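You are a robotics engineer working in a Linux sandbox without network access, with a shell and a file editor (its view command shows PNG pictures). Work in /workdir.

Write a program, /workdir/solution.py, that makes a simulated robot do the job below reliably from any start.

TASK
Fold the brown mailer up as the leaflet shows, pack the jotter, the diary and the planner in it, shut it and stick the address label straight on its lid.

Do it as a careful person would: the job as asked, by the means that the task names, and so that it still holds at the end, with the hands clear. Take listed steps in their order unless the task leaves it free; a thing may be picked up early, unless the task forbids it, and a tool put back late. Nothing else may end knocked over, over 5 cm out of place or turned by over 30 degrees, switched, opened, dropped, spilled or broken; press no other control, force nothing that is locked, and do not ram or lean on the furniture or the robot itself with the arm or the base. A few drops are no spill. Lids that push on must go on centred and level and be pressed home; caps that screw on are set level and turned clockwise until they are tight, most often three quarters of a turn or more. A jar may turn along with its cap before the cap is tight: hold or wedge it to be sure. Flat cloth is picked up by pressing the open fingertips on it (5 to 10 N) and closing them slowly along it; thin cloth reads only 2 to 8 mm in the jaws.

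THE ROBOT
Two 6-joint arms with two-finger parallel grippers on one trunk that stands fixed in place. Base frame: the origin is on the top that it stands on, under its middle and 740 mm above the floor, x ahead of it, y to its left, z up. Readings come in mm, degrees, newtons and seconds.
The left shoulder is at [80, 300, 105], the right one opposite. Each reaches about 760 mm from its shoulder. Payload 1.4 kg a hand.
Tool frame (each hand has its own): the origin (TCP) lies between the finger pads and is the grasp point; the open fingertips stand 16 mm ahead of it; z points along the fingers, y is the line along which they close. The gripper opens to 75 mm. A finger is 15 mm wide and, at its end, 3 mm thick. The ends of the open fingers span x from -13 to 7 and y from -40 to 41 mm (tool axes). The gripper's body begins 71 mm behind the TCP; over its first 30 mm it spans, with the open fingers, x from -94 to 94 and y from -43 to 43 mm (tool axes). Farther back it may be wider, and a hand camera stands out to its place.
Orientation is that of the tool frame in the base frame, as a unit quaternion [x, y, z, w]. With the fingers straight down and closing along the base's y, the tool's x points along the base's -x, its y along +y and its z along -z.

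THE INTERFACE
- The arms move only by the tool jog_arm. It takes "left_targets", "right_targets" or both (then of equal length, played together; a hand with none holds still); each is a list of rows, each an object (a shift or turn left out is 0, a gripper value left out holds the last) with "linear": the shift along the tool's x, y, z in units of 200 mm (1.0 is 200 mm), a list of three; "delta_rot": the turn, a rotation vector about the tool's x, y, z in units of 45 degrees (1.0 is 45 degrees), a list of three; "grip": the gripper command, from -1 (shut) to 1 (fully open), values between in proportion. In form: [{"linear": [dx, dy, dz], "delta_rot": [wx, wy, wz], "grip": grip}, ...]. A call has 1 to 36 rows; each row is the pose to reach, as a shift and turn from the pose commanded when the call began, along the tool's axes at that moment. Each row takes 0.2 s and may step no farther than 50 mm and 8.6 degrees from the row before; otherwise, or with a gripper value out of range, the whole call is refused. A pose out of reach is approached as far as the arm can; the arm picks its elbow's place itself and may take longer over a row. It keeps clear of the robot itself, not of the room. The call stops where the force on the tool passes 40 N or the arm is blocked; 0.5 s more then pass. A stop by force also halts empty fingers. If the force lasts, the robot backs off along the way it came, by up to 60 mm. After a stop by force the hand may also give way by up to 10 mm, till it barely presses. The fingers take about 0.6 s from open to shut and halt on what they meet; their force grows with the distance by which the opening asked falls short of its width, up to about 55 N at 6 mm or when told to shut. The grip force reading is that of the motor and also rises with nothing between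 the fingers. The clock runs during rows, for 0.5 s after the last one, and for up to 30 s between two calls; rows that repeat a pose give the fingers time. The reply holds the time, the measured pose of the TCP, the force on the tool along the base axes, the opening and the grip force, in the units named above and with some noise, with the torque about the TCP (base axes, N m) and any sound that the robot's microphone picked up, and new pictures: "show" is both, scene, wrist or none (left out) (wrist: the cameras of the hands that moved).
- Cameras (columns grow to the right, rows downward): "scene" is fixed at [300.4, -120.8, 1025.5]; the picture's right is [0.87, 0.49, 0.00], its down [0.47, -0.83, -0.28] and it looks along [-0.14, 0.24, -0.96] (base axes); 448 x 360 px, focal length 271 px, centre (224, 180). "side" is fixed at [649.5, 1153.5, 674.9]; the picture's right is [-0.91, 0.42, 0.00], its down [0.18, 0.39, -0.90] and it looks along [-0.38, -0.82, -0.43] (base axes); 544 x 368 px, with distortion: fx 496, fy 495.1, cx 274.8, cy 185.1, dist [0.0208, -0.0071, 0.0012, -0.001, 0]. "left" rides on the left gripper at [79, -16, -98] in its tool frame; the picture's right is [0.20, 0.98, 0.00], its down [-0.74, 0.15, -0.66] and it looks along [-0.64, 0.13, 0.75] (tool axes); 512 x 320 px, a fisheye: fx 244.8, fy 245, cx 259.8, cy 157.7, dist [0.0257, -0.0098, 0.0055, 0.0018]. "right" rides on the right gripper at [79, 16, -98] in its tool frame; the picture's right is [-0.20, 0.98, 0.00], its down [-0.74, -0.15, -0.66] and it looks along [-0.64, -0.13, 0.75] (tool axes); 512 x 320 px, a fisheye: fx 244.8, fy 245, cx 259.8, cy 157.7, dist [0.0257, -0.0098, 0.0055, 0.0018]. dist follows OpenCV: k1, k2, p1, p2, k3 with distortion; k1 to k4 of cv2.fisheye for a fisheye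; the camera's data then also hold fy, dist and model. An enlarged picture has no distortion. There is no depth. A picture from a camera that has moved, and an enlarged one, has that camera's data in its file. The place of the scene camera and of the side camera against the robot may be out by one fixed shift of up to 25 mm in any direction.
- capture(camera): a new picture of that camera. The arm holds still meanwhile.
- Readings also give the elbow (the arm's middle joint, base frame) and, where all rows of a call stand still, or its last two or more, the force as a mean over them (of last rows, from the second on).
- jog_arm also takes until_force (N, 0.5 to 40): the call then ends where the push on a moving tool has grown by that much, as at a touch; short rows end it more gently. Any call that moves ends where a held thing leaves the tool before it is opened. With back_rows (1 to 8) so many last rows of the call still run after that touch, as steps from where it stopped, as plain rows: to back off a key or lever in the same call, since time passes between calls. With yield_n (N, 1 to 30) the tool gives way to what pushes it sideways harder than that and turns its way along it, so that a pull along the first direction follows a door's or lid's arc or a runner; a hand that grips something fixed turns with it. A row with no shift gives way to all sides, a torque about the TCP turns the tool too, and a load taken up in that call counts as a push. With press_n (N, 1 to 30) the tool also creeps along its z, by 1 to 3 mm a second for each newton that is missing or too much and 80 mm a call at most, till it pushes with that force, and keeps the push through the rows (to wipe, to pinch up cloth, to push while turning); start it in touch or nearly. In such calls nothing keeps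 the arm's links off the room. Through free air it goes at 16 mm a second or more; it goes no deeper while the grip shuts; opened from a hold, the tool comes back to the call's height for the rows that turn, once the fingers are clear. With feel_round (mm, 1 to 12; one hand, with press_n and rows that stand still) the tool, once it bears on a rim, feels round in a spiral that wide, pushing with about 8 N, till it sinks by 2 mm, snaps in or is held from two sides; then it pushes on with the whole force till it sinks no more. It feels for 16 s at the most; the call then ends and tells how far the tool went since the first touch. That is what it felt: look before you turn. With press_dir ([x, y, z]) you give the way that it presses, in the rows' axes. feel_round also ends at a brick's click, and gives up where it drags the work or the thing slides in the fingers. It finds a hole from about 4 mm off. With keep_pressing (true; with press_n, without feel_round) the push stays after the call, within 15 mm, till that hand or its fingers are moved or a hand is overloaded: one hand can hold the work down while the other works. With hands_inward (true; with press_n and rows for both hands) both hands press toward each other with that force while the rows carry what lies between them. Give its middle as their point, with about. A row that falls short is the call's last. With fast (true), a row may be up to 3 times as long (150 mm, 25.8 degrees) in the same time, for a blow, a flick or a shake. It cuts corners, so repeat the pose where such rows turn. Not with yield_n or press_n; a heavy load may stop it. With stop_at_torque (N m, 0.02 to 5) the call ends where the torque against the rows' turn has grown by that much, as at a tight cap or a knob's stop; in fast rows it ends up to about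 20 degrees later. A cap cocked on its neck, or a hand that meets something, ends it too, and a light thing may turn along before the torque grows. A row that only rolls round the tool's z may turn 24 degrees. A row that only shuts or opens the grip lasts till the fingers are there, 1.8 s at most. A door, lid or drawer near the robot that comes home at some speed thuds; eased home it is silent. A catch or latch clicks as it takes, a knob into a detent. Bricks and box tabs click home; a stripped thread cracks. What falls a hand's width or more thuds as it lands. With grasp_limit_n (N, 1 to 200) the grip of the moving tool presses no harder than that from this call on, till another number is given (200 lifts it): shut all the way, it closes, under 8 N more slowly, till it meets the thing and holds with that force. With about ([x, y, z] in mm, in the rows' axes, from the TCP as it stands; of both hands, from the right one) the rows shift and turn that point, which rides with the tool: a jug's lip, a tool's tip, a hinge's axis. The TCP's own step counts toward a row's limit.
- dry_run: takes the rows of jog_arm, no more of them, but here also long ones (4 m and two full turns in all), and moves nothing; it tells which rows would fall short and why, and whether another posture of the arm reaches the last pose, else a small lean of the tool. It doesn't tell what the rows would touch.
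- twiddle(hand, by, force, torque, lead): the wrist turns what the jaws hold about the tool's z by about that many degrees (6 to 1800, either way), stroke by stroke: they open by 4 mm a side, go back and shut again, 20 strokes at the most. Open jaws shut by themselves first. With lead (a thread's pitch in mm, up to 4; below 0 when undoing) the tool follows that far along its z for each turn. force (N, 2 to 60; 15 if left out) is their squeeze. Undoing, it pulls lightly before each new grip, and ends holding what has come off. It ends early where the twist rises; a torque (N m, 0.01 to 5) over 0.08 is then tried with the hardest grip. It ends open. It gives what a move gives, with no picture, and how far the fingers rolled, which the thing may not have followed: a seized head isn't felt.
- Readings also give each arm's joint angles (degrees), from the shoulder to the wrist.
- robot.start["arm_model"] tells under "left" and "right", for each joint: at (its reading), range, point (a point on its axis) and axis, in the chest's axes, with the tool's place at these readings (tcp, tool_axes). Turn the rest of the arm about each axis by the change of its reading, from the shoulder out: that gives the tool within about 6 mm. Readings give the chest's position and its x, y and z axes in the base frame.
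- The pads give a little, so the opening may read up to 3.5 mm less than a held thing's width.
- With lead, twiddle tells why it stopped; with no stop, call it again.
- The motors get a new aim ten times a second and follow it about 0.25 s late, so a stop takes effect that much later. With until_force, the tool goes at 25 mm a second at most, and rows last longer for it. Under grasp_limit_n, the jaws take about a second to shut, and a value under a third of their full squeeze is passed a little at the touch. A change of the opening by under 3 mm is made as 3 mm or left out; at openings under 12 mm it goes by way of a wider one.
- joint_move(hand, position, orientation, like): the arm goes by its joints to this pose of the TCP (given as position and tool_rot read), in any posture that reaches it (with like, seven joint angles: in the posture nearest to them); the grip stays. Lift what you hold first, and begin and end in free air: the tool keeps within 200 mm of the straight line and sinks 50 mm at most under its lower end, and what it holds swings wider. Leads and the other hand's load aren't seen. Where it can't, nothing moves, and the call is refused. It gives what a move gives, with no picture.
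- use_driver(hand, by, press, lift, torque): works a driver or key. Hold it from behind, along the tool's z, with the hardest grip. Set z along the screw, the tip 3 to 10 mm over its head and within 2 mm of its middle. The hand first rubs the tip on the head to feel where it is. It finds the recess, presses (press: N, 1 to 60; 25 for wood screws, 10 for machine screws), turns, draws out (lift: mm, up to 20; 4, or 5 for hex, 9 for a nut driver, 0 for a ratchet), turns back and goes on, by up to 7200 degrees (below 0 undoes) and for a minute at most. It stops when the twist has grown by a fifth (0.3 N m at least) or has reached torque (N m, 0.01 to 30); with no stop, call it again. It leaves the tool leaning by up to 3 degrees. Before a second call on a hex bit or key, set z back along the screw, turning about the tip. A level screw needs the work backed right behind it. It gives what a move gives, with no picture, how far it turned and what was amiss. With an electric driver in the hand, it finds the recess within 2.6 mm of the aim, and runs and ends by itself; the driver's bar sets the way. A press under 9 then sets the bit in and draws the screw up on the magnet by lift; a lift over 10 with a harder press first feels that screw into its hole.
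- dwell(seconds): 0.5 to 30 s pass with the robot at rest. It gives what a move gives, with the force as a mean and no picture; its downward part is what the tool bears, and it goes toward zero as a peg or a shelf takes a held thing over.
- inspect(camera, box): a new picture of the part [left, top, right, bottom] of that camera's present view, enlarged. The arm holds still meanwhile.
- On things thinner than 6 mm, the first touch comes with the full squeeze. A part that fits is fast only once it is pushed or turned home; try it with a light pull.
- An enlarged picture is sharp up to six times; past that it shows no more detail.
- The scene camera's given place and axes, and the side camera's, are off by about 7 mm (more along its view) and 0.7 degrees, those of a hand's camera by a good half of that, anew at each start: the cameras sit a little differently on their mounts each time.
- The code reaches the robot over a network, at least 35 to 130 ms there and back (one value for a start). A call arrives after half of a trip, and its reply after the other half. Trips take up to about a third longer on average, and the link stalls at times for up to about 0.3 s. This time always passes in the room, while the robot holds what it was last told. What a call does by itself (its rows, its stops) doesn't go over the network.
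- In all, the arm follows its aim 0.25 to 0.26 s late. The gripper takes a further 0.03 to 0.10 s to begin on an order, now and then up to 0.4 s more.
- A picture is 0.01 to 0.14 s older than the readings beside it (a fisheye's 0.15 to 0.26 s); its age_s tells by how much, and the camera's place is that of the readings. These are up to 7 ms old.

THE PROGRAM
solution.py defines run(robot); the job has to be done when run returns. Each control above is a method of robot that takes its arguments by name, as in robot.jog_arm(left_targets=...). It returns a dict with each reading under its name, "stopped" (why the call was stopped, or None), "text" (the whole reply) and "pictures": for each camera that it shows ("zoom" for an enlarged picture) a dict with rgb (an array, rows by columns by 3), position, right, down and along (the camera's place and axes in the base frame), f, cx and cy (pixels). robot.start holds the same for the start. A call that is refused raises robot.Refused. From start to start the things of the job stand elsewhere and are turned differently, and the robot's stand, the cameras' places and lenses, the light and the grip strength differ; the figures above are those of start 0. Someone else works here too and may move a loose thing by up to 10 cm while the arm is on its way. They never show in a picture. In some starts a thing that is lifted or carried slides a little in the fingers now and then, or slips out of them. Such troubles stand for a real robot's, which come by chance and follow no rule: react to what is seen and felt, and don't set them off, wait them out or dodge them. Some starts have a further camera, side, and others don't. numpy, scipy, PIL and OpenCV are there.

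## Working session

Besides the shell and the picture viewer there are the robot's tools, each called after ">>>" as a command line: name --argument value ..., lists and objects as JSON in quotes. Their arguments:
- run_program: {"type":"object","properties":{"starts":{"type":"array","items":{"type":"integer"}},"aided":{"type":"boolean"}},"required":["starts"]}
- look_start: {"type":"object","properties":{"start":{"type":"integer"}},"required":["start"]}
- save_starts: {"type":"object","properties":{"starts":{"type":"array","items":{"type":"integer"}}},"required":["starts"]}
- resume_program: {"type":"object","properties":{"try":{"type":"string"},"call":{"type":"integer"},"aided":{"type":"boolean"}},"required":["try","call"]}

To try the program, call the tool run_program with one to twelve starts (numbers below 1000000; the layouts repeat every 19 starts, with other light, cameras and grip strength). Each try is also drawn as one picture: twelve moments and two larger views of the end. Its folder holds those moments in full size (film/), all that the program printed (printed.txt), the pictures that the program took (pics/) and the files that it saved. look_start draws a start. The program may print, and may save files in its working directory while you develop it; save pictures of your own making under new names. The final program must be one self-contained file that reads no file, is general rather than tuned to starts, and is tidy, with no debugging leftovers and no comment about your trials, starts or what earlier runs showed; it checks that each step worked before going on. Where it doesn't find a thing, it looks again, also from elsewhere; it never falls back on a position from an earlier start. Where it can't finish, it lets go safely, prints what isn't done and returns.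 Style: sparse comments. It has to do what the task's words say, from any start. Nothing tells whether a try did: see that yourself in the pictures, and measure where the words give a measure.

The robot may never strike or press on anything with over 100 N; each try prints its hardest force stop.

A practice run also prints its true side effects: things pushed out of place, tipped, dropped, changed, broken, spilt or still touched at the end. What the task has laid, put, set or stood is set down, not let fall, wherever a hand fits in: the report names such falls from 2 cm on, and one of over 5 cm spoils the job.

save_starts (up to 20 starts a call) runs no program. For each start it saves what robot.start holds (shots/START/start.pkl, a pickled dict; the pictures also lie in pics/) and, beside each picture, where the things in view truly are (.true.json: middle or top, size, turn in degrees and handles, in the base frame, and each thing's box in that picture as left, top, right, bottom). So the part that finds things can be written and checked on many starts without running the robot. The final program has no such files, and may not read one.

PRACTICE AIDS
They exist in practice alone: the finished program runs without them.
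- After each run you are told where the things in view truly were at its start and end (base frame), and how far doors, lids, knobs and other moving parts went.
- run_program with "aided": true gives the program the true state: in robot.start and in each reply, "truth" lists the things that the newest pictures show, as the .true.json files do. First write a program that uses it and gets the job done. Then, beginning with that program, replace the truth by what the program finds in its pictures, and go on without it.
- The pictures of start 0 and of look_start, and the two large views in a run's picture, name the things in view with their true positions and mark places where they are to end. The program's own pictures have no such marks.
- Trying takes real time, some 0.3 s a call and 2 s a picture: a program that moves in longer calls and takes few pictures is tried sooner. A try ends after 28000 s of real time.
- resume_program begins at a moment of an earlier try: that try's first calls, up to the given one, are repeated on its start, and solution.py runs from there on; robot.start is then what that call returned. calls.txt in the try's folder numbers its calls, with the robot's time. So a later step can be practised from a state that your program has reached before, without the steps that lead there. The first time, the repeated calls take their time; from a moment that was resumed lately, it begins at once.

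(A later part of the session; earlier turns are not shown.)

```bash
cd /workdir; cat src/base.py src/kin.py src/solids.py src/mailer.py src/camera.py
```

```text
import math
import numpy as np
import cv2
from scipy.spatial.transform import Rotation as Rot
from scipy.optimize import least_squares

EX, EY, EZ = np.eye(3)
DOWN = np.diag([-1.0, 1.0, -1.0])
JOINTS = [0, 1, 3, 4, 5, 6]


def vec(*a):
    return np.array(a, float)


def unit(v):
    v = np.asarray(v, float)
    return v / np.linalg.norm(v)


def rot(axis, deg):
    x, y, z = axis
    c, s = math.cos(math.radians(deg)), math.sin(math.radians(deg))
    k = 1 - c
    return np.array([[c + x * x * k, x * y * k - z * s, x * z * k + y * s],
                     [x * y * k + z * s, c + y * y * k, y * z * k - x * s],
                     [x * z * k - y * s, y * z * k + x * s, c + z * z * k]])


def rotvec(R):
    return np.degrees(Rot.from_matrix(R).as_rotvec())


def from_rotvec(w):
    a = float(np.linalg.norm(w))
    return rot(np.asarray(w) / a, a) if a > 1e-9 else np.eye(3)


def pose(p=(0, 0, 0), R=None):
    T = np.eye(4)
    T[:3, 3] = p
    if R is not None:
        T[:3, :3] = R
    return T


def inv(T):
    return pose(-T[:3, :3].T @ T[:3, 3], T[:3, :3].T)


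def apply(T, P):
    return np.asarray(P, float) @ T[:3, :3].T + T[:3, 3]


def hinge(point, axis, deg):
    R = rot(axis, deg)
    return pose(point - R @ point, R)


def blend(A, B, t):
    w = rotvec(A[:3, :3].T @ B[:3, :3])
    return pose(A[:3, 3] + t * (B[:3, 3] - A[:3, 3]), A[:3, :3] @ from_rotvec(t * w))


def gap(A, B):
    return np.linalg.norm(A[:3, 3] - B[:3, 3]), np.linalg.norm(rotvec(A[:3, :3].T @ B[:3, :3]))


def wrap(a, period=360.0):
    return (a + period / 2) % period - period / 2


def aim(z, x=None, y=None):
    """Tool axes with the fingers along z, and x or y as near as may be to the one given."""
    z = unit(z)
    if x is not None:
        y = unit(np.cross(z, x))
    x = unit(np.cross(y, z))
    return np.column_stack([x, np.cross(z, x), z])


def shift(T, d):
    return pose(T[:3, 3] + d, T[:3, :3])


def flat_pose(x, y, yaw, z=0.0):
    return pose((x, y, z), rot(EZ, yaw))


def heading(v):
    return math.degrees(math.atan2(v[1], v[0]))


def yaw_of(T):
    return heading(T[:3, 1]) - 90


def toward(az, lean, roll=0):
    """Fingers leaning from straight down toward an azimuth; at roll 0 the camera trails them."""
    return rot(EZ, az) @ rot(EY, -lean) @ DOWN @ rot(EZ, roll)


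def tip_at(p, R, part=(-2, 0, 16)):
    return pose(np.asarray(p, float) - R @ np.asarray(part, float), R)
def spin(axis, radians):
    i, j = (axis + 1) % 3, (axis + 2) % 3
    R = np.zeros(np.shape(radians) + (3, 3))
    R[..., axis, axis] = 1
    R[..., i, i] = R[..., j, j] = np.cos(radians)
    R[..., j, i], R[..., i, j] = np.sin(radians), -np.sin(radians)
    return R


class Kinematics:
    """One arm: a turn, three pitch joints, a side swing and a roll. Poses and angles may be stacked."""

    def __init__(self, model, chest):
        at = np.array(model['at'])[JOINTS]
        self.lo, self.hi = np.array(model['range'])[JOINTS].T
        self.square = vec(0, 0, 90, 90, 90, 0)
        T, points, axes = np.eye(4), [], []
        for j, change in zip(JOINTS, self.square - at):
            point, axis = model['point'][j] + chest, unit(model['axis'][j])
            points.append(apply(T, point))
            axes.append(T[:3, :3] @ axis)
            T = T @ hinge(point, axis, change)
        tcp = apply(T, model['tcp'] + chest)
        self.foot = vec(*points[0][:2], 0)
        self.sign = np.sign([axes[0][2], axes[4][0], axes[5][2]])
        wrist = vec(points[5][0], points[5][1], points[4][2])
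        corners = [complex(p[0] - self.foot[0], p[2]) for p in (*points[1:4], wrist)]
        self.shoulder, self.links = corners[0], np.diff(corners)
        self.wrist = DOWN @ (wrist - tcp)

    def skeleton(self, q):
        """Shoulder, elbow, pitch joint and wrist."""
        d = np.radians(np.asarray(q, float) - self.square)
        steps = self.links * np.exp(-1j * np.cumsum(d[..., 1:4], -1))
        c = self.shoulder + np.cumsum(np.concatenate([0 * steps[..., :1], steps], -1), -1)
        az = self.sign[0] * d[..., :1]
        return self.foot + np.stack([c.real * np.cos(az), c.real * np.sin(az), c.imag], -1)

    def forward(self, q):
        d = np.radians(np.asarray(q, float) - self.square)
        R = (spin(2, self.sign[0] * d[..., 0]) @ spin(1, d[..., 1:4].sum(-1)) @ spin(0, self.sign[1] * d[..., 4])
             @ spin(2, self.sign[2] * d[..., 5]) @ DOWN)
        T = np.zeros(d.shape[:-1] + (4, 4))
        T[..., :3, :3], T[..., :3, 3], T[..., 3, 3] = R, self.skeleton(q)[..., 3, :] - R @ self.wrist, 1
        return T

    def inverse(self, T):
        """Joint angles, and what is left of the arm's stretch."""
        T = np.asarray(T)
        w = T[..., :3, 3] + T[..., :3, :3] @ self.wrist - self.foot
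        az = np.arctan2(w[..., 1], w[..., 0])
        R = T[..., :3, :3] @ DOWN
        c, s = np.cos(az)[..., None], np.sin(az)[..., None]
        x, y, z = c * R[..., 0, :] + s * R[..., 1, :], c * R[..., 1, :] - s * R[..., 0, :], R[..., 2, :]
        pitch, swing, roll = np.arctan2(x[..., 2], z[..., 2]), -np.arcsin(np.clip(y[..., 2], -1, 1)), np.arctan2(y[..., 0], y[..., 1])
        span = np.hypot(w[..., 0], w[..., 1]) + 1j * w[..., 2] - self.links[2] * np.exp(-1j * pitch) - self.shoulder
        a, b, reach = *np.abs(self.links[:2]), np.abs(span)
        upper = np.angle(span) + np.arccos(np.clip((a * a + reach ** 2 - b * b) / (2 * a * reach), -1, 1))
        fore = np.angle(span - a * np.exp(1j * upper))
        first, second = np.angle(self.links[0]) - upper, np.angle(self.links[1]) - fore
        d = np.stack([self.sign[0] * az, first, second - first, pitch - second, self.sign[1] * swing, self.sign[2] * roll], -1)
        return self.square + np.degrees(d), (a + b - 6 - reach) / 2
def hand_balls(side, opening):
    """The hand as balls (x, y, z, radius) in tool axes."""
    finger = np.array([(-2, 2, 10, 7), (-6, 3, -3, 10), (-8, 5, -20, 13), (-28, 6, -24, 12), (-10, 10, -42, 16),
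                       (-38, 10, -44, 16), (-66, 11, -52, 14)], float) + (0, opening / 2, 0, 0)
    half, s = max(31, opening / 2 + 17), -1 if side == 'left' else 1
    body = [(x, y, -72, 18) for x in (-78, -44, -10) for y in np.linspace(-half, half, 4)]
    rest = [(-44, 0, -100, 33), (-44, 0, -135, 34), (-44, 0, -166, 36),
            (15, 5 * s, -116, 10), (50, 11 * s, -112, 10), (86, 17 * s, -105, 19)]
    return np.vstack([finger, finger * (1, -1, 1, 1), body, rest])


def moved(T, balls):
    centres = balls[:, :3] @ np.swapaxes(T[..., :3, :3], -1, -2) + T[..., None, :3, 3]
    return np.concatenate([centres, np.broadcast_to(balls[:, 3:], centres.shape[:-1] + (1,))], -1)


def link_balls(kin, q):
    p = kin.skeleton(q)
    t = np.linspace(0, 1, 8)[:, None]
    centres = np.concatenate([p[..., i, None, :] + u * (p[..., i + 1, None, :] - p[..., i, None, :])
                              for i, u in ((0, t[2:]), (1, t[1:]), (2, t[3::4]))], -2)
    return np.concatenate([centres, np.full(centres.shape[:-1] + (1,), 40.0)], -1)


def ball_gap(a, b):
    d = np.linalg.norm(a[..., :, None, :3] - b[:, :3], axis=-1) - a[..., :, None, 3] - b[:, 3]
    return d.min((-1, -2))


def prism(T, outline, low, high):
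    """The planes of a convex outline, raised from low to high in the frame T: twelve sides, then two faces."""
    hull = cv2.convexHull(np.array(outline, np.float32))[:, 0].astype(float)
    hull, sides = np.resize(hull, (12, 2)), np.resize(np.roll(hull, -1, 0) - hull, (12, 2))
    flat = sides[:, ::-1] * (1, -1) / np.linalg.norm(sides, axis=1)[:, None]
    normals = np.vstack([np.c_[flat, np.zeros(12)], EZ, -EZ]) @ T[:3, :3].T
    return np.c_[normals, np.r_[(flat * hull).sum(1), high, -low] + normals @ T[:3, 3]]


def block(T, x, y, low, high):
    return prism(T, [(x[0], y[0]), (x[1], y[0]), (x[1], y[1]), (x[0], y[1])], low, high)


def post(p, r, high):
    return prism(pose((*p[:2], 0)), [(r * math.cos(a), r * math.sin(a)) for a in np.arange(8) * math.pi / 4], 0, high)


def solid_gaps(solids, balls):
    """The clearance between the balls and each solid."""
    planes = np.asarray(solids, np.float32).transpose(1, 0, 2)
    points = balls[..., :3].astype(np.float32)
    d = [points @ p[:, :3].T - p[:, 3] for p in planes]
    side, face = np.maximum.reduce(d[:12]), np.maximum(d[12], d[13])
    depth = np.hypot(np.maximum(side, 0), np.maximum(face, 0)) + np.minimum(np.maximum(side, face), 0)
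    return (depth - balls[..., 3:]).min(-2)
CARD = 3.0
BROWN = vec(0.16, 0.22)


def mirrored(half):
    return half + [(x, -y) for x, y in half[::-1]]


def mailer_panels():
    """Each panel: its parent, its crease (a point, and the axis that folds it in) and its outline on the flat blank."""
    notch = [(124 - 11 * math.cos(a), 11 * math.sin(a)) for a in np.radians([15, 45, 70, 90])]
    round_end = [(-275 - 22 * math.sin(a), 60.3 + 22 * math.cos(a)) for a in np.radians([90, 68, 45, 22, 0])]
    wing = [(-126.5, 87.5), (-128, 96), (-132, 105), (-139, 114.5), (-149, 124), (-162, 134.5), (-176, 143),
            (-212, 143), (-232, 87.5)]
    ear = [(62, 95), (122, 95), (119.5, 125), (105.5, 149.5), (65.5, 149.5), (62, 146)]
    inner = [(56.2, 169.8), (53.3, 233), (42, 233), (41, 235.7), (22, 235.7), (21, 233)]
    inner += [(-x, y) for x, y in inner[::-1]]
    panels = {
        'base': (None, None, None, mirrored([(-59, 98), (59, 98)])),
        'front': ('base', (59, 0), -EY, mirrored(notch + [(124, 95), (59, 95)])),
        'back': ('base', (-59, 0), EY, mirrored([(-124, 95), (-59, 95)])),
        'lid': ('back', (-124, 0), EY, mirrored([(-239, 87.5), (-124, 87.5)])),
        'tuck': ('lid', (-239, 0), EY, mirrored(round_end + [(-239, 82.3)])),
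    }
    for s, tag in ((1, '+'), (-1, '-')):
        for name, parent, y, outline in (
                ('front ear', 'front', 95, ear),
                ('back ear', 'back', 95, [(-x, y) for x, y in ear]),
                ('wing', 'lid', 87.5, wing),
                ('outer', 'base', 98, [(-60.5, 98), (60.5, 98), (60.5, 163.3), (-60.5, 163.3)]),
                ('top', 'outer' + tag, 163.3, [(-56.5, 163.3), (56.5, 163.3), (56.5, 169.8), (-56.5, 169.8)]),
                ('inner', 'top' + tag, 169.8, inner)):
            panels[name + tag] = (parent, (0, s * y), s * EX, [(u, s * v) for u, v in outline])
    return panels


PANELS = mailer_panels()


def panel_poses(M, folds):
    """Where each panel's flat coordinates lie, for the mailer's pose M and the creases' angles."""
    out = {}
    for name, (parent, point, axis, _) in PANELS.items():
        out[name] = M if parent is None else out[parent] @ hinge(vec(*point, CARD / 2), axis, folds.get(name, 0.0))
    return out


def inside(outline, P):
    """Which of the points lie within the outline."""
    hit = np.zeros(P.shape[:-1], bool)
    for (x0, y0), (x1, y1) in zip(outline, outline[1:] + outline[:1]):
        if y0 != y1:
            hit ^= ((y0 > P[..., 1]) != (y1 > P[..., 1])) & (P[..., 0] < x0 + (P[..., 1] - y0) * (x1 - x0) / (y1 - y0))
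    return hit


def rim(name, spacing):
    """Points along a panel's outline, with outward normals."""
    outline = np.array(PANELS[name][3], float)
    after = np.roll(outline, -1, 0)
    turn = np.sign(np.sum(outline[:, 0] * after[:, 1] - outline[:, 1] * after[:, 0]))
    points, normals = [], []
    for a, b in zip(outline, after):
        length = np.linalg.norm(b - a)
        n = max(1, round(length / spacing))
        for t in (np.arange(n) + 0.5) / n:
            points.append([*(a + t * (b - a)), 0])
            normals.append(turn * vec(b[1] - a[1], a[0] - b[0], 0) / length)
    return np.array(points), np.array(normals)


def cut_edges(name):
    """The part of a panel's rim that is cut, not creased."""
    points, normals = rim(name, 5)
    cut = np.ones(len(points), bool)
    for other, (parent, _, axis, outline) in PANELS.items():
        if name == parent or other == PANELS[name][0]:
            cut &= ~inside(outline, points + normals)
    return points, normals, cut


RIMS = {name: cut_edges(name) for name in PANELS}
CORNERS = {name: np.array([(*p, CARD / 2) for p in stepped_outline]) for name, stepped_outline in
           ((name, [a + t * (b - a) for a, b in zip(np.array(p[3], float), np.roll(p[3], -1, 0))
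                    for t in np.arange(0, 1, 1 / math.ceil(np.linalg.norm(b - a) / 30))]) for name, p in PANELS.items())}


def crease_frame(M, folds, name):
    """On the crease: x leads from the parent out into the unfolded panel, y is the way it folds, z runs along."""
    parent, point, axis, _ = PANELS[name]
    return panel_poses(M, folds)[parent] @ pose((*point, CARD / 2), np.column_stack([np.cross(EZ, axis), EZ, axis]))
def log_colour(rgb):
    """Red over green, green over blue, and brightness, all as logarithms."""
    f = np.log(cv2.GaussianBlur(np.asarray(rgb, np.float32), (0, 0), 0.8) + 8)
    return np.dstack([f[..., 0] - f[..., 1], f[..., 1] - f[..., 2], f[..., 1]])


def colour_cast(rgb):
    tints = log_colour(rgb)[..., :2].reshape(-1, 2)
    grey = np.zeros(2)
    for reach in (0.16, 0.1, 0.06):
        grey = np.median(tints[np.linalg.norm(tints - grey, axis=1) < reach], 0)
    return grey


class View:
    """A picture with its camera. T takes camera axes (right, down, along) to the base frame."""

    def __init__(self, pic, grey=(0, 0)):
        self.rgb = np.asarray(pic['rgb'])
        axes = np.column_stack([pic['right'], pic['down'], pic['along']])
        self.T = self.given = pose(pic['position'], Rot.from_matrix(axes).as_matrix())
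        self.f = vec(pic['f'], pic.get('fy', pic['f']))
        self.c = vec(pic['cx'], pic['cy']) - 0.5
        self.model, self.dist = pic.get('model'), pic.get('dist')
        colour = log_colour(self.rgb)
        self.tint, self.light = colour[..., :2] - np.float32(grey), np.ascontiguousarray(colour[..., 2])
        self.brown = self.tint @ np.float32(BROWN / (BROWN @ BROWN))
        astray = np.abs(self.tint @ np.float32(unit(BROWN[::-1] * (1, -1))))
        self.card = np.clip(np.minimum((self.brown - 0.35) / 0.35, (0.11 - astray) / 0.04), 0, 1)
        self.clear = (self.rgb.max(2) > 14).astype(np.float32)

    def project(self, P, T=None):
        p = apply(inv(self.T if T is None else T), P)
        x, y, z = p[..., 0], p[..., 1], p[..., 2]
        if self.model == 'fisheye':
            r = np.hypot(x, y) + 1e-9
            a = np.minimum(np.arctan2(r, z), 1.6)
            k = a * (1 + sum(d * a ** (2 * i + 2) for i, d in enumerate(self.dist))) / r
            u, v = k * x, k * y
        else:
            u, v = x / np.maximum(z, 1), y / np.maximum(z, 1)
        return np.stack([u, v], -1) * self.f + self.c

    def sample(self, image, uv):
        uv = np.clip(uv, -1e4, 1e4).astype(np.float32)
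        flat = uv.reshape(-1, uv.shape[-2], 2)
        return cv2.remap(image, flat[..., 0], flat[..., 1], cv2.INTER_LINEAR).reshape(uv.shape[:-1] + image.shape[2:])

    def hide(self, balls):
        """Marks what lies behind the balls as not seen."""
        turn = np.linspace(0, 2 * math.pi, 12, endpoint=False)[:, None]
        for *centre, r in balls:
            ray = centre - self.T[:3, 3]
            if ray @ self.T[:3, 2] > r:
                a = unit(np.cross(ray, self.T[:3, 0]))
                ring = centre + r * (np.cos(turn) * a + np.sin(turn) * np.cross(unit(ray), a))
                cv2.fillConvexPoly(self.clear, np.clip(self.project(ring), -5e3, 5e3).round().astype(np.int32), 0)
```

```bash
cd /workdir; cat src/arm.py src/eyes.py src/fit.py
```

```text
class Trouble(Exception):
    pass


class Arm:
    """Poses are the true ones: the motors' readings, corrected by the offsets that the hand camera has shown."""

    SPEED = vec(1, 1, 1, 0.6, 0.6, 0.4)

    def __init__(self, rig, side):
        self.rig, self.side = rig, side
        self.kin = Kinematics(rig.start['arm_model'][side], np.array(rig.start['chest position']))
        self.offsets, self.place, self.mount = np.zeros(6), np.eye(4), np.eye(4)
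        self.load = np.zeros((0, 4))
        self.read(rig.start)
        self.told, self.goal = self.shown, self.T

    def read(self, reply):
        s = self.side + '_'
        if s + 'position' in reply:
            self.shown = pose(reply[s + 'position'], Rot.from_quat(reply[s + 'tool_rot']).as_matrix())
            self.q = self.kin.inverse(self.shown)[0]
            self.force, self.opening = np.array(reply[s + 'contact_force']), reply[s + 'opening']

    @property
    def T(self):
        return self.forward(self.q)

    def forward(self, q):
        return self.place @ self.kin.forward(q + self.offsets)

    def solve(self, G):
        """The motors' angles for a pose, and their margin to the limits (below 0: out of reach)."""
        q, stretch = self.kin.inverse(inv(self.place) @ np.asarray(G))
        q = q - self.offsets
        return q, np.minimum(stretch, np.minimum(q - self.kin.lo, self.kin.hi - q).min(-1))

    def balls(self, q=None, opening=None):
        q = self.q if q is None else q
        hand = np.vstack([hand_balls(self.side, self.opening if opening is None else opening), self.load])
        return np.concatenate([moved(self.forward(q), hand), link_balls(self.kin, q + self.offsets)], -2)

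    def clearance(self, q, solids, opening=None):
        balls = self.balls(q, opening)
        others = np.vstack([self.other.balls(), self.rig.columns[self.other.side]])
        own = ball_gap(balls[..., :-15, :], self.rig.columns[self.side])
        return np.minimum(np.minimum(solid_gaps(solids, balls).min(-1), own), ball_gap(balls, others) - 15)

    def rows(self, path, widths):
        """Rows for the true poses, cut up where a step would be too long."""
        aims = self.kin.forward(np.clip(self.solve(path)[0], self.kin.lo + 2.5, self.kin.hi - 2.5))
        at, out = self.told, []
        for G, width in zip(aims, widths):
            d, a = gap(at, G)
            n = max(1, math.ceil(d / 48), math.ceil(a / 8.3))
            out += [(blend(at, G, (i + 1) / n), width) for i in range(n)]
            at = G
        return out

    def follow(self, path, widths=None, hold=0, **how):
        return self.rig.jog({self: (path, widths)}, hold, **how)

    def line(self, *goals, step=15, turn=6, width=None, hold=0, **how):
        path = stepped([self.goal, *goals], step, turn)
        return self.follow(path, [width] * len(path), hold, **how)

    def grip(self, width, **how):
        self.follow([self.goal], [width], **how)
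        return self.opening

    def settle(self, within=1.5, times=3):
        for _ in range(times):
            d, a = gap(self.T, self.goal)
            if d < within and a < within:
                break
            self.told = self.shown
            self.follow([self.goal], hold=1)

    def route(self, q0, q1, solids, opening, berth=25):
        """A way through joint space that keeps its distance, by two trees grown toward each other."""
        ends = np.array([q0, q1])
        room = self.clearance(ends, solids, opening) - 1

        def length(a, b):
            return np.linalg.norm((a - b) * self.SPEED, axis=-1)

        def free(a, b):
            q = np.linspace(a, b, 2 + int(length(a, b) / 1.5))
            need = np.minimum(berth, (room + 0.8 * np.maximum(length(q[:, None], ends) - 2, 0)).min(-1))
            bad = self.clearance(q, solids, opening) < need
            return q[:bad.argmax()] if bad.any() else q, not bad.any()

        way = [q0, q1] if free(q0, q1)[1] else None
        trees, random = ([[q0]], [[q1]]), np.random.default_rng(0)
        for i in range(250):
            if way:
                break
            target = q0 + random.random() * (q1 - q0) + random.normal(size=6) * (8 + i / 10) / self.SPEED
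            target = np.clip(target, self.kin.lo + 5, self.kin.hi - 5)
            branches = []
            for tree in trees[::1 if i % 2 else -1]:
                branch = tree[length(np.array([b[-1] for b in tree]), target).argmin()]
                part, reached = free(branch[-1], target)
                if len(part) < 3 and not reached:
                    break
                target = part[-1]
                tree.append(branch + [target])
                branches.append(tree[-1])
            if len(branches) == 2 and reached:
                way = trees[0][-1] + trees[1][-1][-2::-1]
        if not way and berth > 10:
            return self.route(q0, q1, solids, opening, 10)
        if not way:
            raise Trouble(f'no free way for the {self.side} arm')
        for _ in range(3 if len(way) > 2 else 0):
            fine = np.vstack([np.linspace(a, b, 3, endpoint=False) for a, b in zip(way, way[1:])] + [way[-1]])[::-1]
            way, i = [fine[0]], 0
            while i < len(fine) - 1:
                i = next((j for j in range(len(fine) - 1, i + 1, -1) if free(fine[i], fine[j])[1]), i + 1)
                way.append(fine[i])
        return way if np.allclose(way[0], q0) else way[::-1]

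    def travel(self, G, width=None):
        q1, margin = self.solve(G)
        if margin < 0:
            raise Trouble(f'out of reach for the {self.side} arm')
        if width is not None and abs(width - self.opening) > 4:
            self.grip(width)
        self.told = self.shown
        way = self.route(self.q, q1, self.rig.solids(), self.opening)
        path = []
        for a, b in zip(way, way[1:]):
            n = 2 + int(np.abs((b - a) * self.SPEED).max() / 2.5)
            path += list(self.forward(a + (b - a) * np.sin(np.linspace(0, math.pi / 2, n)[1:, None]) ** 2))
        if not self.follow(path):
            raise Trouble(f'the {self.side} arm was stopped on its way')
        self.settle(2.5, 2)

    def eased(self, G, margin=7):
        """The pose, leaned outward about the TCP as far as the wrist needs."""
        for _ in range(3):
            over = self.solve(G)[0][3] - self.kin.hi[3] + margin
            if over > 0:
                across = unit(np.cross(G[:3, 3] - self.kin.foot, EZ))
                G = pose(G[:3, 3], rot(across, 0.8 * over) @ G[:3, :3])
        return G

    def withdraw(self, distance=50, width=None):
        self.line(self.eased(self.goal @ pose((0, 0, -distance))), width=width)


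def stepped(poses, step, turn):
    path = []
    for A, B in zip(poses, poses[1:]):
        d, a = gap(A, B)
        n = max(1, math.ceil(d / step), math.ceil(a / turn))
        path += [blend(A, B, (i + 1) / n) for i in range(n)]
    return path


class Rig:
    def __init__(self, robot):
        self.robot, self.start = robot, robot.start
        self.left, self.right = self.arms = Arm(self, 'left'), Arm(self, 'right')
        self.left.other, self.right.other = self.right, self.left
        self.columns = {a.side: np.array([(*a.kin.foot[:2], z, 60) for z in (20, 60, 100)]) for a in self.arms}

    def call(self, name, **arguments):
        reply = getattr(self.robot, name)(**arguments)
        for arm in self.arms:
            arm.read(reply)
        return reply

    def jog(self, moves, hold=0, **how):
        """Plays each arm's path; tells whether they came to their ends."""
        plans = {arm: arm.rows(path, widths or [None] * len(path)) for arm, (path, widths) in moves.items()}
        n = max(map(len, plans.values())) + hold
        for i in range(0, n, 36):
            targets = {}
            for arm, plan in plans.items():
                part, back = (plan + plan[-1:] * n)[i:min(n, i + 36)], inv(arm.told)
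                targets[arm.side + '_targets'] = [
                    {'linear': ((back @ G)[:3, 3] / 200).tolist(), 'delta_rot': (rotvec((back @ G)[:3, :3]) / 45).tolist(),
                     **({} if w is None else {'grip': float(np.clip(w / 37.5 - 1, -1, 1))})} for G, w in part]
                arm.told, arm.goal = part[-1][0], moves[arm][0][-1]
            self.reply = self.call('jog_arm', **targets, **how)
            if self.reply['stopped'] or any('out of reach' in key for key in self.reply):
                for arm in plans:
                    arm.told, arm.goal = arm.shown, arm.T
                return False
        return True
BOOK = vec(54, 85, 16)
ARM_ERRORS = np.array([1, 1.5, 1.5, 2, 3, 4, 7, 7, 5, 0.5, 0.8, 3, 3, 7, 0.4, 0.4, 0.4])
SCENE_ERRORS = vec(15, 15, 18, 0.7, 0.7, 0.7)


class Eyes:
    def __init__(self, rig):
        self.rig, pictures = rig, rig.start['pictures']
        self.grey = {name: colour_cast(pic['rgb']) for name, pic in pictures.items()}
        self.wide, self.scene_fix = View(pictures['scene']), np.eye(4)
        self.cameras = {arm: inv(arm.shown) @ View(pictures[arm.side]).T for arm in rig.arms}
        self.fixed = np.vstack([[(0, 0, 10, 58)], [(0, 0, z, 38) for z in range(30, 800, 35)], *rig.columns.values()])

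    def scene(self, points=None, border=25):
        """The scene camera's picture, enlarged around the points."""
        if points is None:
            pic = self.rig.call('capture', camera='scene')['pictures']['scene']
        else:
            uv = self.wide.project(points, self.scene_fix @ self.wide.T)
            size = vec(*self.wide.card.shape[::-1])
            half = size * np.clip(((np.ptp(uv, axis=0) + border * self.wide.f / 500) / size).max(), 1 / 6, 1) / 2
            centre = np.clip((uv.min(0) + uv.max(0)) / 2, half, size - half)
            box = np.r_[centre - half, centre + half].round().astype(int).tolist()
            pic = self.rig.call('inspect', camera='scene', box=box)['pictures']['zoom']
        view = View(pic, self.grey['scene'])
        view.T = self.scene_fix @ view.given
        view.hide(np.vstack([self.fixed] + [arm.balls() + (0, 0, 0, 8) for arm in self.rig.arms]))
        return view

    def hand(self, arm):
        view = View(self.rig.call('capture', camera=arm.side)['pictures'][arm.side], self.grey[arm.side])
        view.arm, view.q, view.T = arm, arm.q, self.camera(arm, arm.q)
        own = moved(arm.T, hand_balls(arm.side, arm.opening)[:26]) + (0, 0, 0, 3)
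        view.hide(np.vstack([self.fixed, own, arm.other.balls() + (0, 0, 0, 8)]))
        return view

    def camera(self, arm, q):
        return arm.forward(q) @ self.cameras[arm] @ arm.mount

    def viewpoints(self, arm, M, count):
        """Postures, as unlike as may be, in which the hand camera looks down at the blank."""
        angles = np.random.default_rng(0).uniform((0, 0, 0, 200, -70, -70), (360, 65, 360, 400, 70, 70), (20000, 6))
        C = np.tile(np.eye(4), (len(angles), 1, 1))
        C[:, :3, :3] = Rot.from_euler('ZYZ', angles[:, :3], degrees=True).as_matrix() @ DOWN
        C[:, :3, 3] = M[:3, 3] + np.c_[angles[:, 4:], np.zeros(len(C))] - angles[:, 3:4] * C[:, :3, 2]
        T = C @ inv(self.cameras[arm])
        q, margin = arm.solve(T)
        q = q[(margin > 8) & (T[:, 2, 3] > 70) & (T[:, 2, 2] < 0) & (T[:, 0, 3] > 170) & (C[:, 2, 3] > 150)][:400]
        q = q[arm.clearance(q, self.rig.solids()) > 38]
        picked = [arm.q]
        for _ in range(min(count, len(q))):
            picked.append(q[np.linalg.norm((q[:, None] - picked) * (2, 1, 1, 1, 1, 0.5), axis=2).min(1).argmax()])
        todo, at = picked[1:], arm.q
        while todo:
            at = todo.pop(int(np.argmin([np.linalg.norm((p - at) * arm.SPEED) for p in todo])))
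            yield arm.forward(at)

    def adjust(self, M, scene, sights, u):
        """Fits the errors of both arms and of the cameras so that all pictures of the flat blank agree."""
        def take(u):
            for arm, p in zip(self.rig.arms, u[:34].reshape(2, -1) * ARM_ERRORS):
                arm.offsets, arm.mount = p[:6], pose(p[11:14], from_rotvec(p[14:]))
                arm.place = pose(arm.kin.foot + p[6:9], from_rotvec((*p[9:11], 0))) @ pose(-arm.kin.foot)
            self.scene_fix = nudged(scene.view.given, u[34:40] * SCENE_ERRORS) @ inv(scene.view.given)
            return M @ flat_pose(*u[40:] * self.freedom)

        def errors(u):
            poses = dict.fromkeys(PANELS, take(u))
            parts = [e.errors(self.camera(e.view.arm, e.view.q), poses) for e in sights]
            return np.concatenate([tamed(e, 2) / 5 for e in parts]
                                  + [tamed(scene.errors(self.scene_fix @ scene.view.given, poses), 1) / 1.5, u])

        u = descend(errors, u, 12, 0.002)
        return u, take(u)

    freedom = vec(50, 50, 10)

    def table_edge(self, views):
        """Where, ahead of the robot, all pictures show a straight border in the table's plane."""
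        xs, ys = np.arange(280.0, 480.0), np.arange(-250.0, 500.0, 5)
        best = []
        for slant in np.linspace(-0.024, 0.024, 9):
            grid = np.stack(np.broadcast_arrays(xs[:, None] + slant * (ys - 100), ys, 0.0), -1)
            score = np.zeros(len(xs) - 4)
            for view in views:
                uv = view.project(grid)
                light, seen = view.sample(view.light, uv), view.sample(view.clear * (view.card < 0.3), uv) > 0.9
                step = np.clip(light[4:] - light[:-4], -0.15, 0.15) * (seen[4:] & seen[:-4])
                score += np.abs(step.reshape(len(score), -1, 10).sum(2)).sum(1)
            best.append(((score - np.median(score)).max(), xs[score.argmax() + 2]))
        return max(best)[1]
def silhouette(view, C, M, folds, shrink):
    """The mailer as the camera at C would see it, in a picture made so many times smaller."""
    h, w = view.card.shape
    image = np.zeros((h, w), np.uint8)
    for name, T in panel_poses(M, folds).items():
        uv = np.clip(view.project(apply(T, CORNERS[name]), C), -2e3, 2e3)
        cv2.fillPoly(image, [np.round(uv * 16).astype(np.int32)], 255, cv2.LINE_AA, 4)
    return reduced(image, shrink).astype(np.float32) / 255


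def reduced(image, shrink):
    return cv2.resize(image, None, fx=1 / shrink, fy=1 / shrink, interpolation=cv2.INTER_AREA)


def align(view, state, n, blurs=(20, 10, 4)):
    """Lays the silhouette on the brown in the picture. state(u) gives camera, mailer and folds for n unit errors."""
    u = np.zeros(n)
    for blur in blurs:
        shrink = max(2, blur // 2)
        card, clear = reduced(view.card, shrink), reduced(view.clear, shrink)

        def errors(u):
            image = (silhouette(view, *state(u), shrink) - card) * clear
            return np.r_[cv2.GaussianBlur(image, (0, 0), blur / shrink).ravel() * shrink / 8, 0.5 * u]

        u = descend(errors, u, 8, 0.05 + blur / 100)
    return u


def descend(errors, u, rounds, step):
    e = errors(u)
    for _ in range(rounds):
        J = np.column_stack([(errors(u + d) - e) / step for d in step * np.eye(len(u))])
        move = -np.linalg.solve(J.T @ J, J.T @ e)
        trials = [(errors(u + k * move), k) for k in (0.5, 1, 2)]
        better, k = min(trials, key=lambda t: t[0] @ t[0])
        if better @ better >= e @ e:
            break
        u, e = u + k * move, better
        if np.abs(k * move).max() < 0.02:
            break
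    return u


def overlap(view, C, M, folds):
    """How much of the mailer's silhouette is in sight, and how much of that is brown."""
    model = silhouette(view, C, M, folds, 2)
    seen = model * reduced(view.clear, 2)
    return seen.sum() / (model.sum() + 1), (seen * reduced(view.card, 2)).sum() / (seen.sum() + 1)


def first_card(poses, eye, P):
    """How far beyond each point the ray from the eye first meets card: below 0 in front of it, inf for none."""
    rays = P - eye
    length = np.linalg.norm(rays, axis=1)
    nearest = np.full(len(P), np.inf)
    for name, T in poses.items():
        e, d = apply(inv(T), eye), rays @ T[:3, :3]
        t = (CARD / 2 - e[2]) / np.where(np.abs(d[:, 2]) < 1e-6, 1e-6, d[:, 2])
        hit = inside(PANELS[name][3], e + t[:, None] * d) & (t > 0)
        nearest = np.where(hit, np.minimum(nearest, (t - 1) * length), nearest)
    return nearest


class Edges:
    """The mailer's outline against what is not card, as expected in a view and as found there."""

    def __init__(self, view, C, M, folds, reach):
        self.view, eye, poses = view, C[:3, 3], panel_poses(M, folds)
        local, owner, P, N, along = [], [], [], [], []
        for i, (name, T) in enumerate(poses.items()):
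            points, normals, _ = RIMS[name]
            e = apply(inv(T), eye)
            points = points + np.outer((((e - points) * normals).sum(1) > 0) != (e[2] > CARD / 2), CARD * EZ)
            local.append(points)
            owner += [i] * len(points)
            P.append(apply(T, points))
            N.append(normals @ T[:3, :3].T)
            along.append(np.cross(normals, EZ) @ T[:3, :3].T)
        local, owner, P, N, along = np.vstack(local), np.array(owner), np.vstack(P), np.vstack(N), np.vstack(along)
        out = np.cross(along, P - eye)
        out *= (np.sign((out * N).sum(1)) / np.linalg.norm(out, axis=1))[:, None]
        keep = np.isinf(first_card(poses, eye, P + 2.5 * out)) & np.isinf(first_card(poses, eye, P + 6 * out))
        keep &= np.isfinite(first_card(poses, eye, P - 5 * out))
        uv = view.project(P, C)
        n = view.project(P + along, C) - uv
        n = n[:, ::-1] * (1, -1) / (np.linalg.norm(n, axis=1)[:, None] + 1e-9)
        scale = ((view.project(P + out, C) - uv) * n).sum(1)
        n *= np.sign(scale)[:, None]
        keep &= view.sample(view.clear, uv[:, None] + np.array([-4, 0, 4])[:, None] * n[:, None]).min(1) > 0.9
        self.expected, t = int(keep.sum()), np.arange(-reach - 2, reach + 2.1, 0.5)
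        line = uv[:, None] + t[:, None] * n[:, None]
        brown = np.clip(view.sample(view.brown, line), -0.2, 1.3)
        drop, t = (brown[:, :-8] - brown[:, 8:]) * (view.sample(view.clear, line[:, 4:-4]) > 0.9), t[4:-4]
        at = (drop * (1 - 0.3 * (t / reach) ** 2)).argmax(1)
        peak = drop[np.arange(len(at)), at]
        weight = np.maximum(drop - 0.6 * peak[:, None], 0) * (np.abs(t - t[at, None]) < 3) + 1e-9
        keep &= peak > 0.35
        self.found = (uv + ((weight * t).sum(1) / weight.sum(1))[:, None] * n)[keep]
        self.local, self.owner, self.normals, self.scale = local[keep], owner[keep], n[keep], np.abs(scale[keep])

    def errors(self, C, poses):
        """In pixels."""
        T = np.array(list(poses.values()))[self.owner]
        P = np.einsum('nij,nj->ni', T[:, :3, :3], self.local) + T[:, :3, 3]
        return ((self.view.project(P, C) - self.found) * self.normals).sum(1)


def tamed(e, scale):
    return np.sign(e) * scale * np.sqrt(np.log1p((e / scale) ** 2))


def refine(view, state, u, reaches=(8, 4, 3)):
    for reach in reaches:
        edges = Edges(view, *state(u), reach)

        def errors(u):
            C, M, folds = state(u)
            return np.r_[tamed(edges.errors(C, panel_poses(M, folds)), reach / 4) / 2, u]

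        u = descend(errors, u, 5, 0.002)
    C, M, folds = state(u)
    edges.good = int((np.abs(edges.errors(C, panel_poses(M, folds))) < 1.3).sum())
    return u, edges


def nudged(T, u):
    return pose(T[:3, 3] + u[:3], from_rotvec(u[3:]) @ T[:3, :3])
```

```bash
cd /workdir; cat src/dev.py src/dev2.py mk.py lg.sh devlib.py dz.py
```

```text
import pickle, io, os, time


class Recorder:
    def __init__(self, robot):
        self.r = robot
        self.start = robot.start
        self.Refused = robot.Refused
        self.log = [('start', {}, self.slim(robot.start))]
        self.last = robot.start
        self.n = 0
        self.out = open('log.txt', 'w')

    def slim(self, r):
        r = dict(r)
        if r.get('pictures'):
            r['pictures'] = {c: {k: v for k, v in p.items() if k != 'rgb'} for c, p in r['pictures'].items()}
        return r

    def __getattr__(self, name):
        def call(**kw):
            self.n += 1
            r = getattr(self.r, name)(**kw)
            self.log.append((name, kw, self.slim(r)))
            self.last = r
            return r
        return call

    def say(self, *a):
        print(f'[{self.n + OFFSET}]', *[np.round(x, 1).tolist() if isinstance(x, np.ndarray) else round(x, 1) if isinstance(x, float) else x for x in a], file=self.out, flush=True)

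    def close(self):
        pickle.dump(self.log, open('log.pkl', 'wb'))
        self.out.close()


def short_truth(r):
    out = []
    for t in r.get('truth', []):
        n = t['name']
        if n == 'brown mailer':
            out.insert(0, f"M{[int(v) for v in t['centre']]} yaw{t['yaw']:.0f} tilt{t['tilt']}")
        elif n.startswith('brown mailer') and 'now' in t:
            if abs(t['now']) > 0.6:
                out.append(''.join(w[0] for w in n.split()[2:]).upper() + f"={t['now']:.0f}")
    return ' '.join(out)
import base64, traceback
TRUE_NAMES = {'front wall': 'front', 'back wall': 'back', 'lid': 'lid', 'tuck': 'tuck', 'lid tuck': 'tuck', 'tuck flap': 'tuck'}
for _w, _s in (('right', '+'), ('left', '-')):
    for _a, _b in (('front ear', 'front ear'), ('back ear', 'back ear'), ('outer wall', 'outer'), ('wall top', 'top'), ('inner wall', 'inner'), ('lid wing', 'wing')):
        TRUE_NAMES[f'{_w} {_a}'] = _b + _s


def true_state(truth, M0, folds0):
    folds, lines, centre, yaw = dict(folds0), [], None, None
    for t in truth:
        n = t['name']
        if n == 'brown mailer':
            centre, yaw = np.array(t['centre']), t['yaw'] - 90
        elif n.startswith('brown mailer') and 'now' in t:
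            k = TRUE_NAMES.get(n[13:]) or ('tuck' if 'tuck' in n else 'lid')
            folds[k] = t['now']
            lines.append((k, np.array(t['pivot']), np.array(t['axis'])))

    seen = [l[0] for l in lines]
    hidden = sorted({PANELS[k][0] for k in seen} | {PANELS[PANELS[k][0]][0] for k in seen if PANELS[k][0] != 'base'} - {'base'})
    hidden = [k for k in hidden if k not in seen and k != 'base']
    start = np.array([folds.get(k, 0.0) for k in hidden])

    def make(p):
        folds.update(zip(hidden, start + p[6:]))
        return pose(p[:3], from_rotvec(p[3:6]) @ M0[:3, :3])

    def errors(p):
        M = make(p)
        P = panel_poses(M, folds)
        out = [0.01 * (p[:3] - M0[:3, 3]), 0.01 * p[3:6], 0.03 * p[6:]]
        if centre is not None:
            out.append(apply(M, (0, 0, 1.5)) - centre)
        for k, pivot, axis in lines:
            parent, point, a, _ = PANELS[k]
            a = P[parent][:3, :3] @ a
            out += [np.cross(apply(P[parent], (*point, 1.5)) - pivot, a), 80 * (a - axis)]
        return np.concatenate(out)
    fit = least_squares(errors, np.r_[M0[:3, 3], np.full(3 + len(hidden), 0.01)], loss='soft_l1')
    return make(fit.x), folds, seen + hidden



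def brief(folds, names=None):
    return ' '.join(f"{''.join(w[0] for w in k.split())}{k[-1] if k[-1] in '+-' else ''}={v:.0f}".replace('t=', 'tk=') for k, v in folds.items() if abs(v) > 2 and (names is None or k in names))


def where(M):
    tilt = rotvec(level(M)[:3, :3].T @ M[:3, :3])
    return f'({M[0, 3]:.0f},{M[1, 3]:.0f},{M[2, 3]:.0f}) {wrap(yaw_of(M)):.0f} t{tilt[0]:.0f},{tilt[1]:.0f}'


class DevJob(Job):
    def __init__(self, robot):
        self.say, self.shots, self.gauge = robot.say, [], np.eye(4)
        super().__init__(robot)

    def note(self, *a):
        self.say('#', *a)

    def call(self, name, **kw):
        r = super().call(name, **kw)
        if r.get('truth'):
            self.truth = r['truth']
        if name in ('jog_arm', 'joint_move'):
            extra = {k[:20]: str(v)[:90] for k, v in r.items() if not k.startswith(('left_', 'right_', 'stops so', 'stopped in', 'chest', 'text', 'truth', 'pictures', 'clock', 'left joints', 'right joints')) and v}
            for h in self.arms:
                if h.side + '_targets' in kw or kw.get('hand') == h.side:
                    self.say('!' if extra else h.side[0], r['clock'], np.round(h.T[:3, 3]).astype(int), 'e', np.round(h.T[:3, 3] - h.goal[:3, 3]).astype(int), round(gap(h.T, h.goal)[1]), 'F', np.round(h.force).astype(int), 'o', h.opening, extra or '')
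        return r

    def thing(self, name):
        return next((t for t in self.truth if t['name'] == name), None)

    def survey(self):
        super().survey()
        self.eyes.scene()
        t = self.thing('brown mailer')
        self.gauge = self.M @ inv(flat_pose(*t['centre'][:2], t['yaw'] - 90))
        self.note('gauge', where(self.gauge))

    def find_books(self):
        self.eyes.scene()
        for n in ('jotter', 'diary', 'planner'):
            t = self.thing(n)
            if t is None:
                continue
            self.books[n] = self.gauge @ flat_pose(*t['centre'][:2], t['yaw'], t['centre'][2] - 8)

    def look(self, *free, tilted=False):
        P = np.vstack([apply(T, CORNERS[n]) for n, T in panel_poses(self.M, self.folds).items()])
        view = self.eyes.scene(P)
        before = self.M, dict(self.folds)
        M, folds, names = true_state(self.truth, inv(self.gauge) @ self.M, self.folds)
        self.M, self.folds = self.gauge @ M, folds
        self.note('look', self.robot.n + OFFSET + 1, 'was', where(before[0]), 'is', where(self.M), brief(folds, names))
        self.shots.append(dict(n=self.robot.n + OFFSET + 1, stage=self.stage, T=view.T, clear=np.packbits(view.clear > .5), grey=self.eyes.grey['scene'], before=before, M=self.M, folds=dict(folds), names=names, free=free, tilted=tilted))

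    KEEP = ('offsets', 'place', 'mount', 'told', 'goal', 'load', 'shown', 'q', 'opening', 'force')

    def state(self):
        own = {k: v for k, v in self.__dict__.items() if k not in ('robot', 'start', 'left', 'right', 'arms', 'eyes', 'say', 'shots', 'reply', 'truth')}
        return pickle.dumps((own, [{k: getattr(a, k) for k in self.KEEP} for a in self.arms], self.eyes.scene_fix))

    def restore(self, data):
        own, arms, self.eyes.scene_fix = pickle.loads(data)
        self.__dict__.update(own)
        for a, d in zip(self.arms, arms):
            a.__dict__.update(d)


def run(robot):
    rec = Recorder(robot)
    saved, job = {}, None
    if RESUME:
        rec.start = pickle.loads(base64.b64decode(FIRST))
        for p in rec.start['pictures'].values():
            p['rgb'] = cv2.imdecode(p['rgb'], 1)
    try:
        job = DevJob(rec)
        if RESUME:
            job.restore(base64.b64decode(RESUME))
        for i, (step, *args) in enumerate(job.steps()):
            if i < BEGIN:
                continue
            saved[i] = (rec.n + OFFSET, job.state())
            if i >= END:
                break
            job.stage = step.__name__ + str(args or '')
            rec.say('#### stage', i, job.stage)
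            step(*args)
        else:
            saved[i + 1] = (rec.n + OFFSET, job.state())
    except Exception:
        rec.say('#', traceback.format_exc()[-500:])
        print('EXC')
    finally:
        first = {k: v for k, v in rec.start.items() if k != 'truth'}
        first['pictures'] = {c: {**p, 'rgb': cv2.imencode('.jpg', np.asarray(p['rgb']))[1]} for c, p in first['pictures'].items()}
        pickle.dump((saved, first, job.shots if job else []), open('ck.pkl', 'wb'))
        rec.close()
"""mk.py [end] | mk.py run begin [end] : dev build"""
import sys,pickle,base64,glob,py_compile
a=[x for x in sys.argv[1:] if not x.endswith('.py')]; extra=''.join('\n\n'+open(x).read() for x in sys.argv[1:] if x.endswith('.py'))
head='RESUME=FIRST=None; OFFSET=BEGIN=0; END=%d\n'%(int(a[0]) if len(a)==1 else 99)
if len(a)>=2:
    d=sorted(glob.glob(f'runs/{a[0]}*'))[-1]; saved,first,_=pickle.load(open(d+'/ck.pkl','rb')); n,state=saved[int(a[1])]
    head=f'RESUME={base64.b64encode(state)!r}\nFIRST={base64.b64encode(pickle.dumps(first))!r}\nOFFSET={n}; BEGIN={a[1]}; END={a[2] if len(a)>2 else 99}\n'
    print('try',d[5:],'call',n)
open('solution.py','w').write(head+'\n\n'.join(open(f'src/{f}.py').read() for f in 'base kin solids mailer camera fit arm eyes job dev dev2'.split())+extra)
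py_compile.compile('solution.py',doraise=True)
#!/bin/bash
cd /workdir; for d in $(ls -d runs/${1:-$(ls runs | sort -V | tail -1 | cut -c1-3)}*); do echo $d; grep -v '^\[[0-9]*\] [lr] ' $d/log.txt | sed -E 's/look [0-9]+ was.* is /look /; s/[fb]e\+=-[0-9]+ //g; s/(fe|be|o)[+-]=(89|90) ?//g; s/i[+-]=(9[5-9]|10[0-3]) ?//g; s/t[+-]=(7[6-9]|8[0-4]) ?//g' | cut -c1-${W:-230}; done
import json,pickle,glob,sys,os
from PIL import Image
for _f in ("base","kin","model","solids","mailer","camera","fit","arm","eyes","job","dev","dev2"): exec(open(f'/workdir/src/{_f}.py').read())
def load(f):
    f=f[:-4] if f.endswith('.png') else f
    c=json.load(open(f+'.json')); c['rgb']=np.array(Image.open(f+'.png').convert('RGB')); return View(c)
def save(im,f='v/a.png'): Image.fromarray(im).save(f)
def tile(ims,cols):
    h=max(i.shape[0] for i in ims); w=max(i.shape[1] for i in ims)
    out=np.zeros((h*((len(ims)+cols-1)//cols),w*cols,3),'u1')
    for k,i in enumerate(ims): out[k//cols*h:k//cols*h+i.shape[0],k%cols*w:k%cols*w+i.shape[1]]=i if i.ndim==3 else i[...,None]
    return out
def truth0(i):
    T={}
    for f in glob.glob(f'/workdir/shots/{i}/pics/*.true.json'):
        for t in json.load(open(f))['things']: T.setdefault(t['name'],t)
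    return T
def true_M(i):
    T=truth0(i); c=np.array(T['brown mailer']['centre'][:2]); return pose((*c,0),rot(EZ,T['brown mailer']['yaw']-90))
np.set_printoptions(precision=1,suppress=True,linewidth=200)
def overlay(v,C,M,folds,edges=None,k=1):
    im=(v.rgb*(0.6+0.4*v.clear[...,None])).astype('u1'); im=cv2.resize(im,None,fx=k,fy=k,interpolation=cv2.INTER_CUBIC)
    for n,T in panel_poses(M,folds).items():
        cv2.polylines(im,[np.round(((np.clip(v.project(apply(T,CORNERS[n]),C),-2e3,2e3)+.5)*k-.5)*16).astype('i4')],True,(0,255,255),1,cv2.LINE_AA,4)
    if edges is not None:
        for a,b in (edges.found+.5)*k: cv2.circle(im,(int(a),int(b)),1,(255,0,0),-1)
    return im
def job_at(run, stage):
    """A job restored from a checkpoint, with no robot."""
    d=sorted(glob.glob(f'/workdir/runs/{run}*'))[-1]; saved,first,shots=pickle.load(open(d+'/ck.pkl','rb'))
    for p in first['pictures'].values(): p['rgb']=cv2.imdecode(p['rgb'],1)
    class R: start=first; say=print
    j=DevJob(R()); j.restore(saved[stage][1]); j.shots=shots; j.dir=d
    return j
def why(j, arm, G, opening=None, skip=()):
    """margin, and the nearest things"""
    q,m=arm.solve(G); b=arm.balls(q,opening); S=j.solids()
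    names=['table','pole','rear','tall','low','feeder']+list(j.books)+list(PANELS)
    g=dict(zip(names,solid_gaps(S,b))); g['own']=ball_gap(b[:-15],j.columns[arm.side]); g['other']=ball_gap(b,arm.other.balls())
    return round(float(m)), [(k,round(float(v))) for k,v in sorted(g.items(),key=lambda t:t[1]) if k not in skip][:4]
"""fast design search with the fine hand model"""
from devlib import *
import itertools
_F=dict(globals()); exec(open('/workdir/old/fine.py').read(),_F)
fine_hand=_F['hand_balls']; NF=2*len(_F['FINGER']); NB=len(fine_hand('left',0))
KIN={s[0]:Kinematics(ARM_MODEL[s],vec(0,0,105)) for s in ('left','right')}; SIDE={'l':'left','r':'right'}
_FH={}
def fh(h,w):
    k=(h,round(w))
    if k not in _FH: _FH[k]=fine_hand(SIDE[h],k[1])
    return _FH[k]
def ik(h,T):
    K=KIN[h]; q,s=K.inverse(T); return q,np.minimum(s,np.minimum(q-K.lo,K.hi-q).min(-1))
def balls(h,T,w):
    q,m=ik(h,T); return np.concatenate([moved(T,fh(h,w)),link_balls(KIN[h],q)],-2),m
def world(M,folds,edge=398):
    I=np.eye(4)
    S={n:prism(T,PANELS[n][3],0,CARD) for n,T in panel_poses(M,folds).items()}
    S.update(table=block(I,(-900,edge),(-900,900),-40,0),pole=post((0,0),42,1500),rear=block(I,(-400,-75),(-900,900),0,400),
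             tall=block(I,(100,240),(-900,-420),0,210),feeder=block(I,(-100,edge),(395,900),0,78),low=block(I,(150,edge),(-900,-260),0,35))
    return S
COLS=np.array([(60,y,z,60) for y in (-300,300) for z in (20,60,100)],float)
BONUS={}
def score(h,T,w,S,touch=(),other=None):
    """T stacked. margin, least gap, index of the nearest thing, names"""
    b,m=balls(h,T,w); names=list(S); A=np.array(list(S.values())); t=np.array([n in touch for n in names])
    g=np.concatenate([np.minimum(solid_gaps(A,b[i:i+200,NF:]),solid_gaps(A,b[i:i+200,:NF])+1000*t) for i in range(0,len(b),200)])
    extra=[ball_gap(b[:,:NB:3],COLS)]; names.append('col')
    if other is not None:
        o=other; extra.append(ball_gap(b[:,::4],o)-18); names.append('other')
    g=np.c_[(g,*extra)]+[BONUS.get(n.strip('+-'),0) for n in names]
    return m,g.min(1),np.array(names)[g.argmin(1)]
def coarse(h,T,w):
    q,m=ik(h,T); return np.vstack([moved(T,hand_balls(SIDE[h],w)),link_balls(KIN[h],q)]),m
def holder(M,y,a=85,lean=15):
    return panel(M,'front',front=a)@pose((104,y,1.5),aim(rot(EZ,180+np.sign(y)*lean)@EX,x=np.sign(y)*EY))
def search(h,configs,steps,top=6,mmin=6,gw=1.0):
    """steps: list of (fn(config)->T, width or fn, S, touch, other). prunes as it goes"""
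    configs=list(configs); alive=np.arange(len(configs)); Ts=[np.array([st[0](c) for c in configs]) for st in steps]
    m=np.min([ik(h,T)[1] for T in Ts],0); alive=alive[m>=mmin]; g=np.full(len(configs),99.); what=np.full(len(configs),'',object)
    for k,(st,T) in enumerate(zip(steps,Ts)):
        ws=np.array([st[1](configs[i]) if callable(st[1]) else st[1] for i in alive]).round()
        for w in set(ws):
            ix=alive[ws==w]; _,gg,nn=score(h,T[ix],w,*st[2:])
            for i,a,n in zip(ix,gg,nn):
                if a<g[i]: g[i],what[i]=a,f'{n}@{k}'
        alive=alive[g[alive]>-8]
    v=np.minimum(g*gw,m)
    return [(round(v[i]),configs[i],round(m[i]),round(g[i]),what[i]) for i in sorted(alive,key=lambda i:-v[i])[:top]]
def card_gap(M,folds,others=None):
    P=panel_poses(M,folds); p=np.vstack([apply(P[n],RIMS[n][0][::3]) for n in P]); p=p[p[:,2]>8]; p=np.c_[p,np.full(len(p),1.5)]
    g=solid_gaps([post((0,0),35,1500),post((0,0),58,25),post((70,300),58,150),post((70,-300),58,150)],p).min()
    return round(float(g if others is None else min(g,ball_gap(p,others))))
def state(s,**kw):
    f={'front':85,'back':85}
    if s>0: f.update({'front ear-':90,'back ear-':90,'outer-':90,'top-':90,'inner-':90})
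    f.update({k.replace('_',' ')+('' if k in('front','back','lid','tuck') else SIGN[s]):v for k,v in kw.items()}); return f
TRAY={'front':88,'back':88,**{n+t:90 for n in ('front ear','back ear','outer','top','inner') for t in '+-'}}
def pinch_pose(K,a,r,z,tilt,flip):
    return K@pose(R=rot(EZ,a))@pose((r,0,z),rot(EY,tilt)@aim(-EX,y=flip*EY))
def squeeze_pose(K,a,r,z,tilt,flip,most=58):
    A=rot(EZ,a)@vec(r,-1.5,0); span=A-vec(-np.interp(a,(45,90,135,180),(22,25,34,r)),-1.5,0)
    w=min(np.linalg.norm(span),70); lean=min(most,90-heading(span))
    R=rot(EZ,-lean)@rot(EY,tilt)@aim(-EX,y=flip*EY)
    return K@tip_at(A+z*EZ,R,(-2,flip*w/2,16)),w
def holder2(M,y,sg,a=88,lean=0):
    return panel(M,'front',front=a)@pose((104,y,1.5),aim(rot(EZ,180+sg*lean)@EX,x=sg*EY))
```

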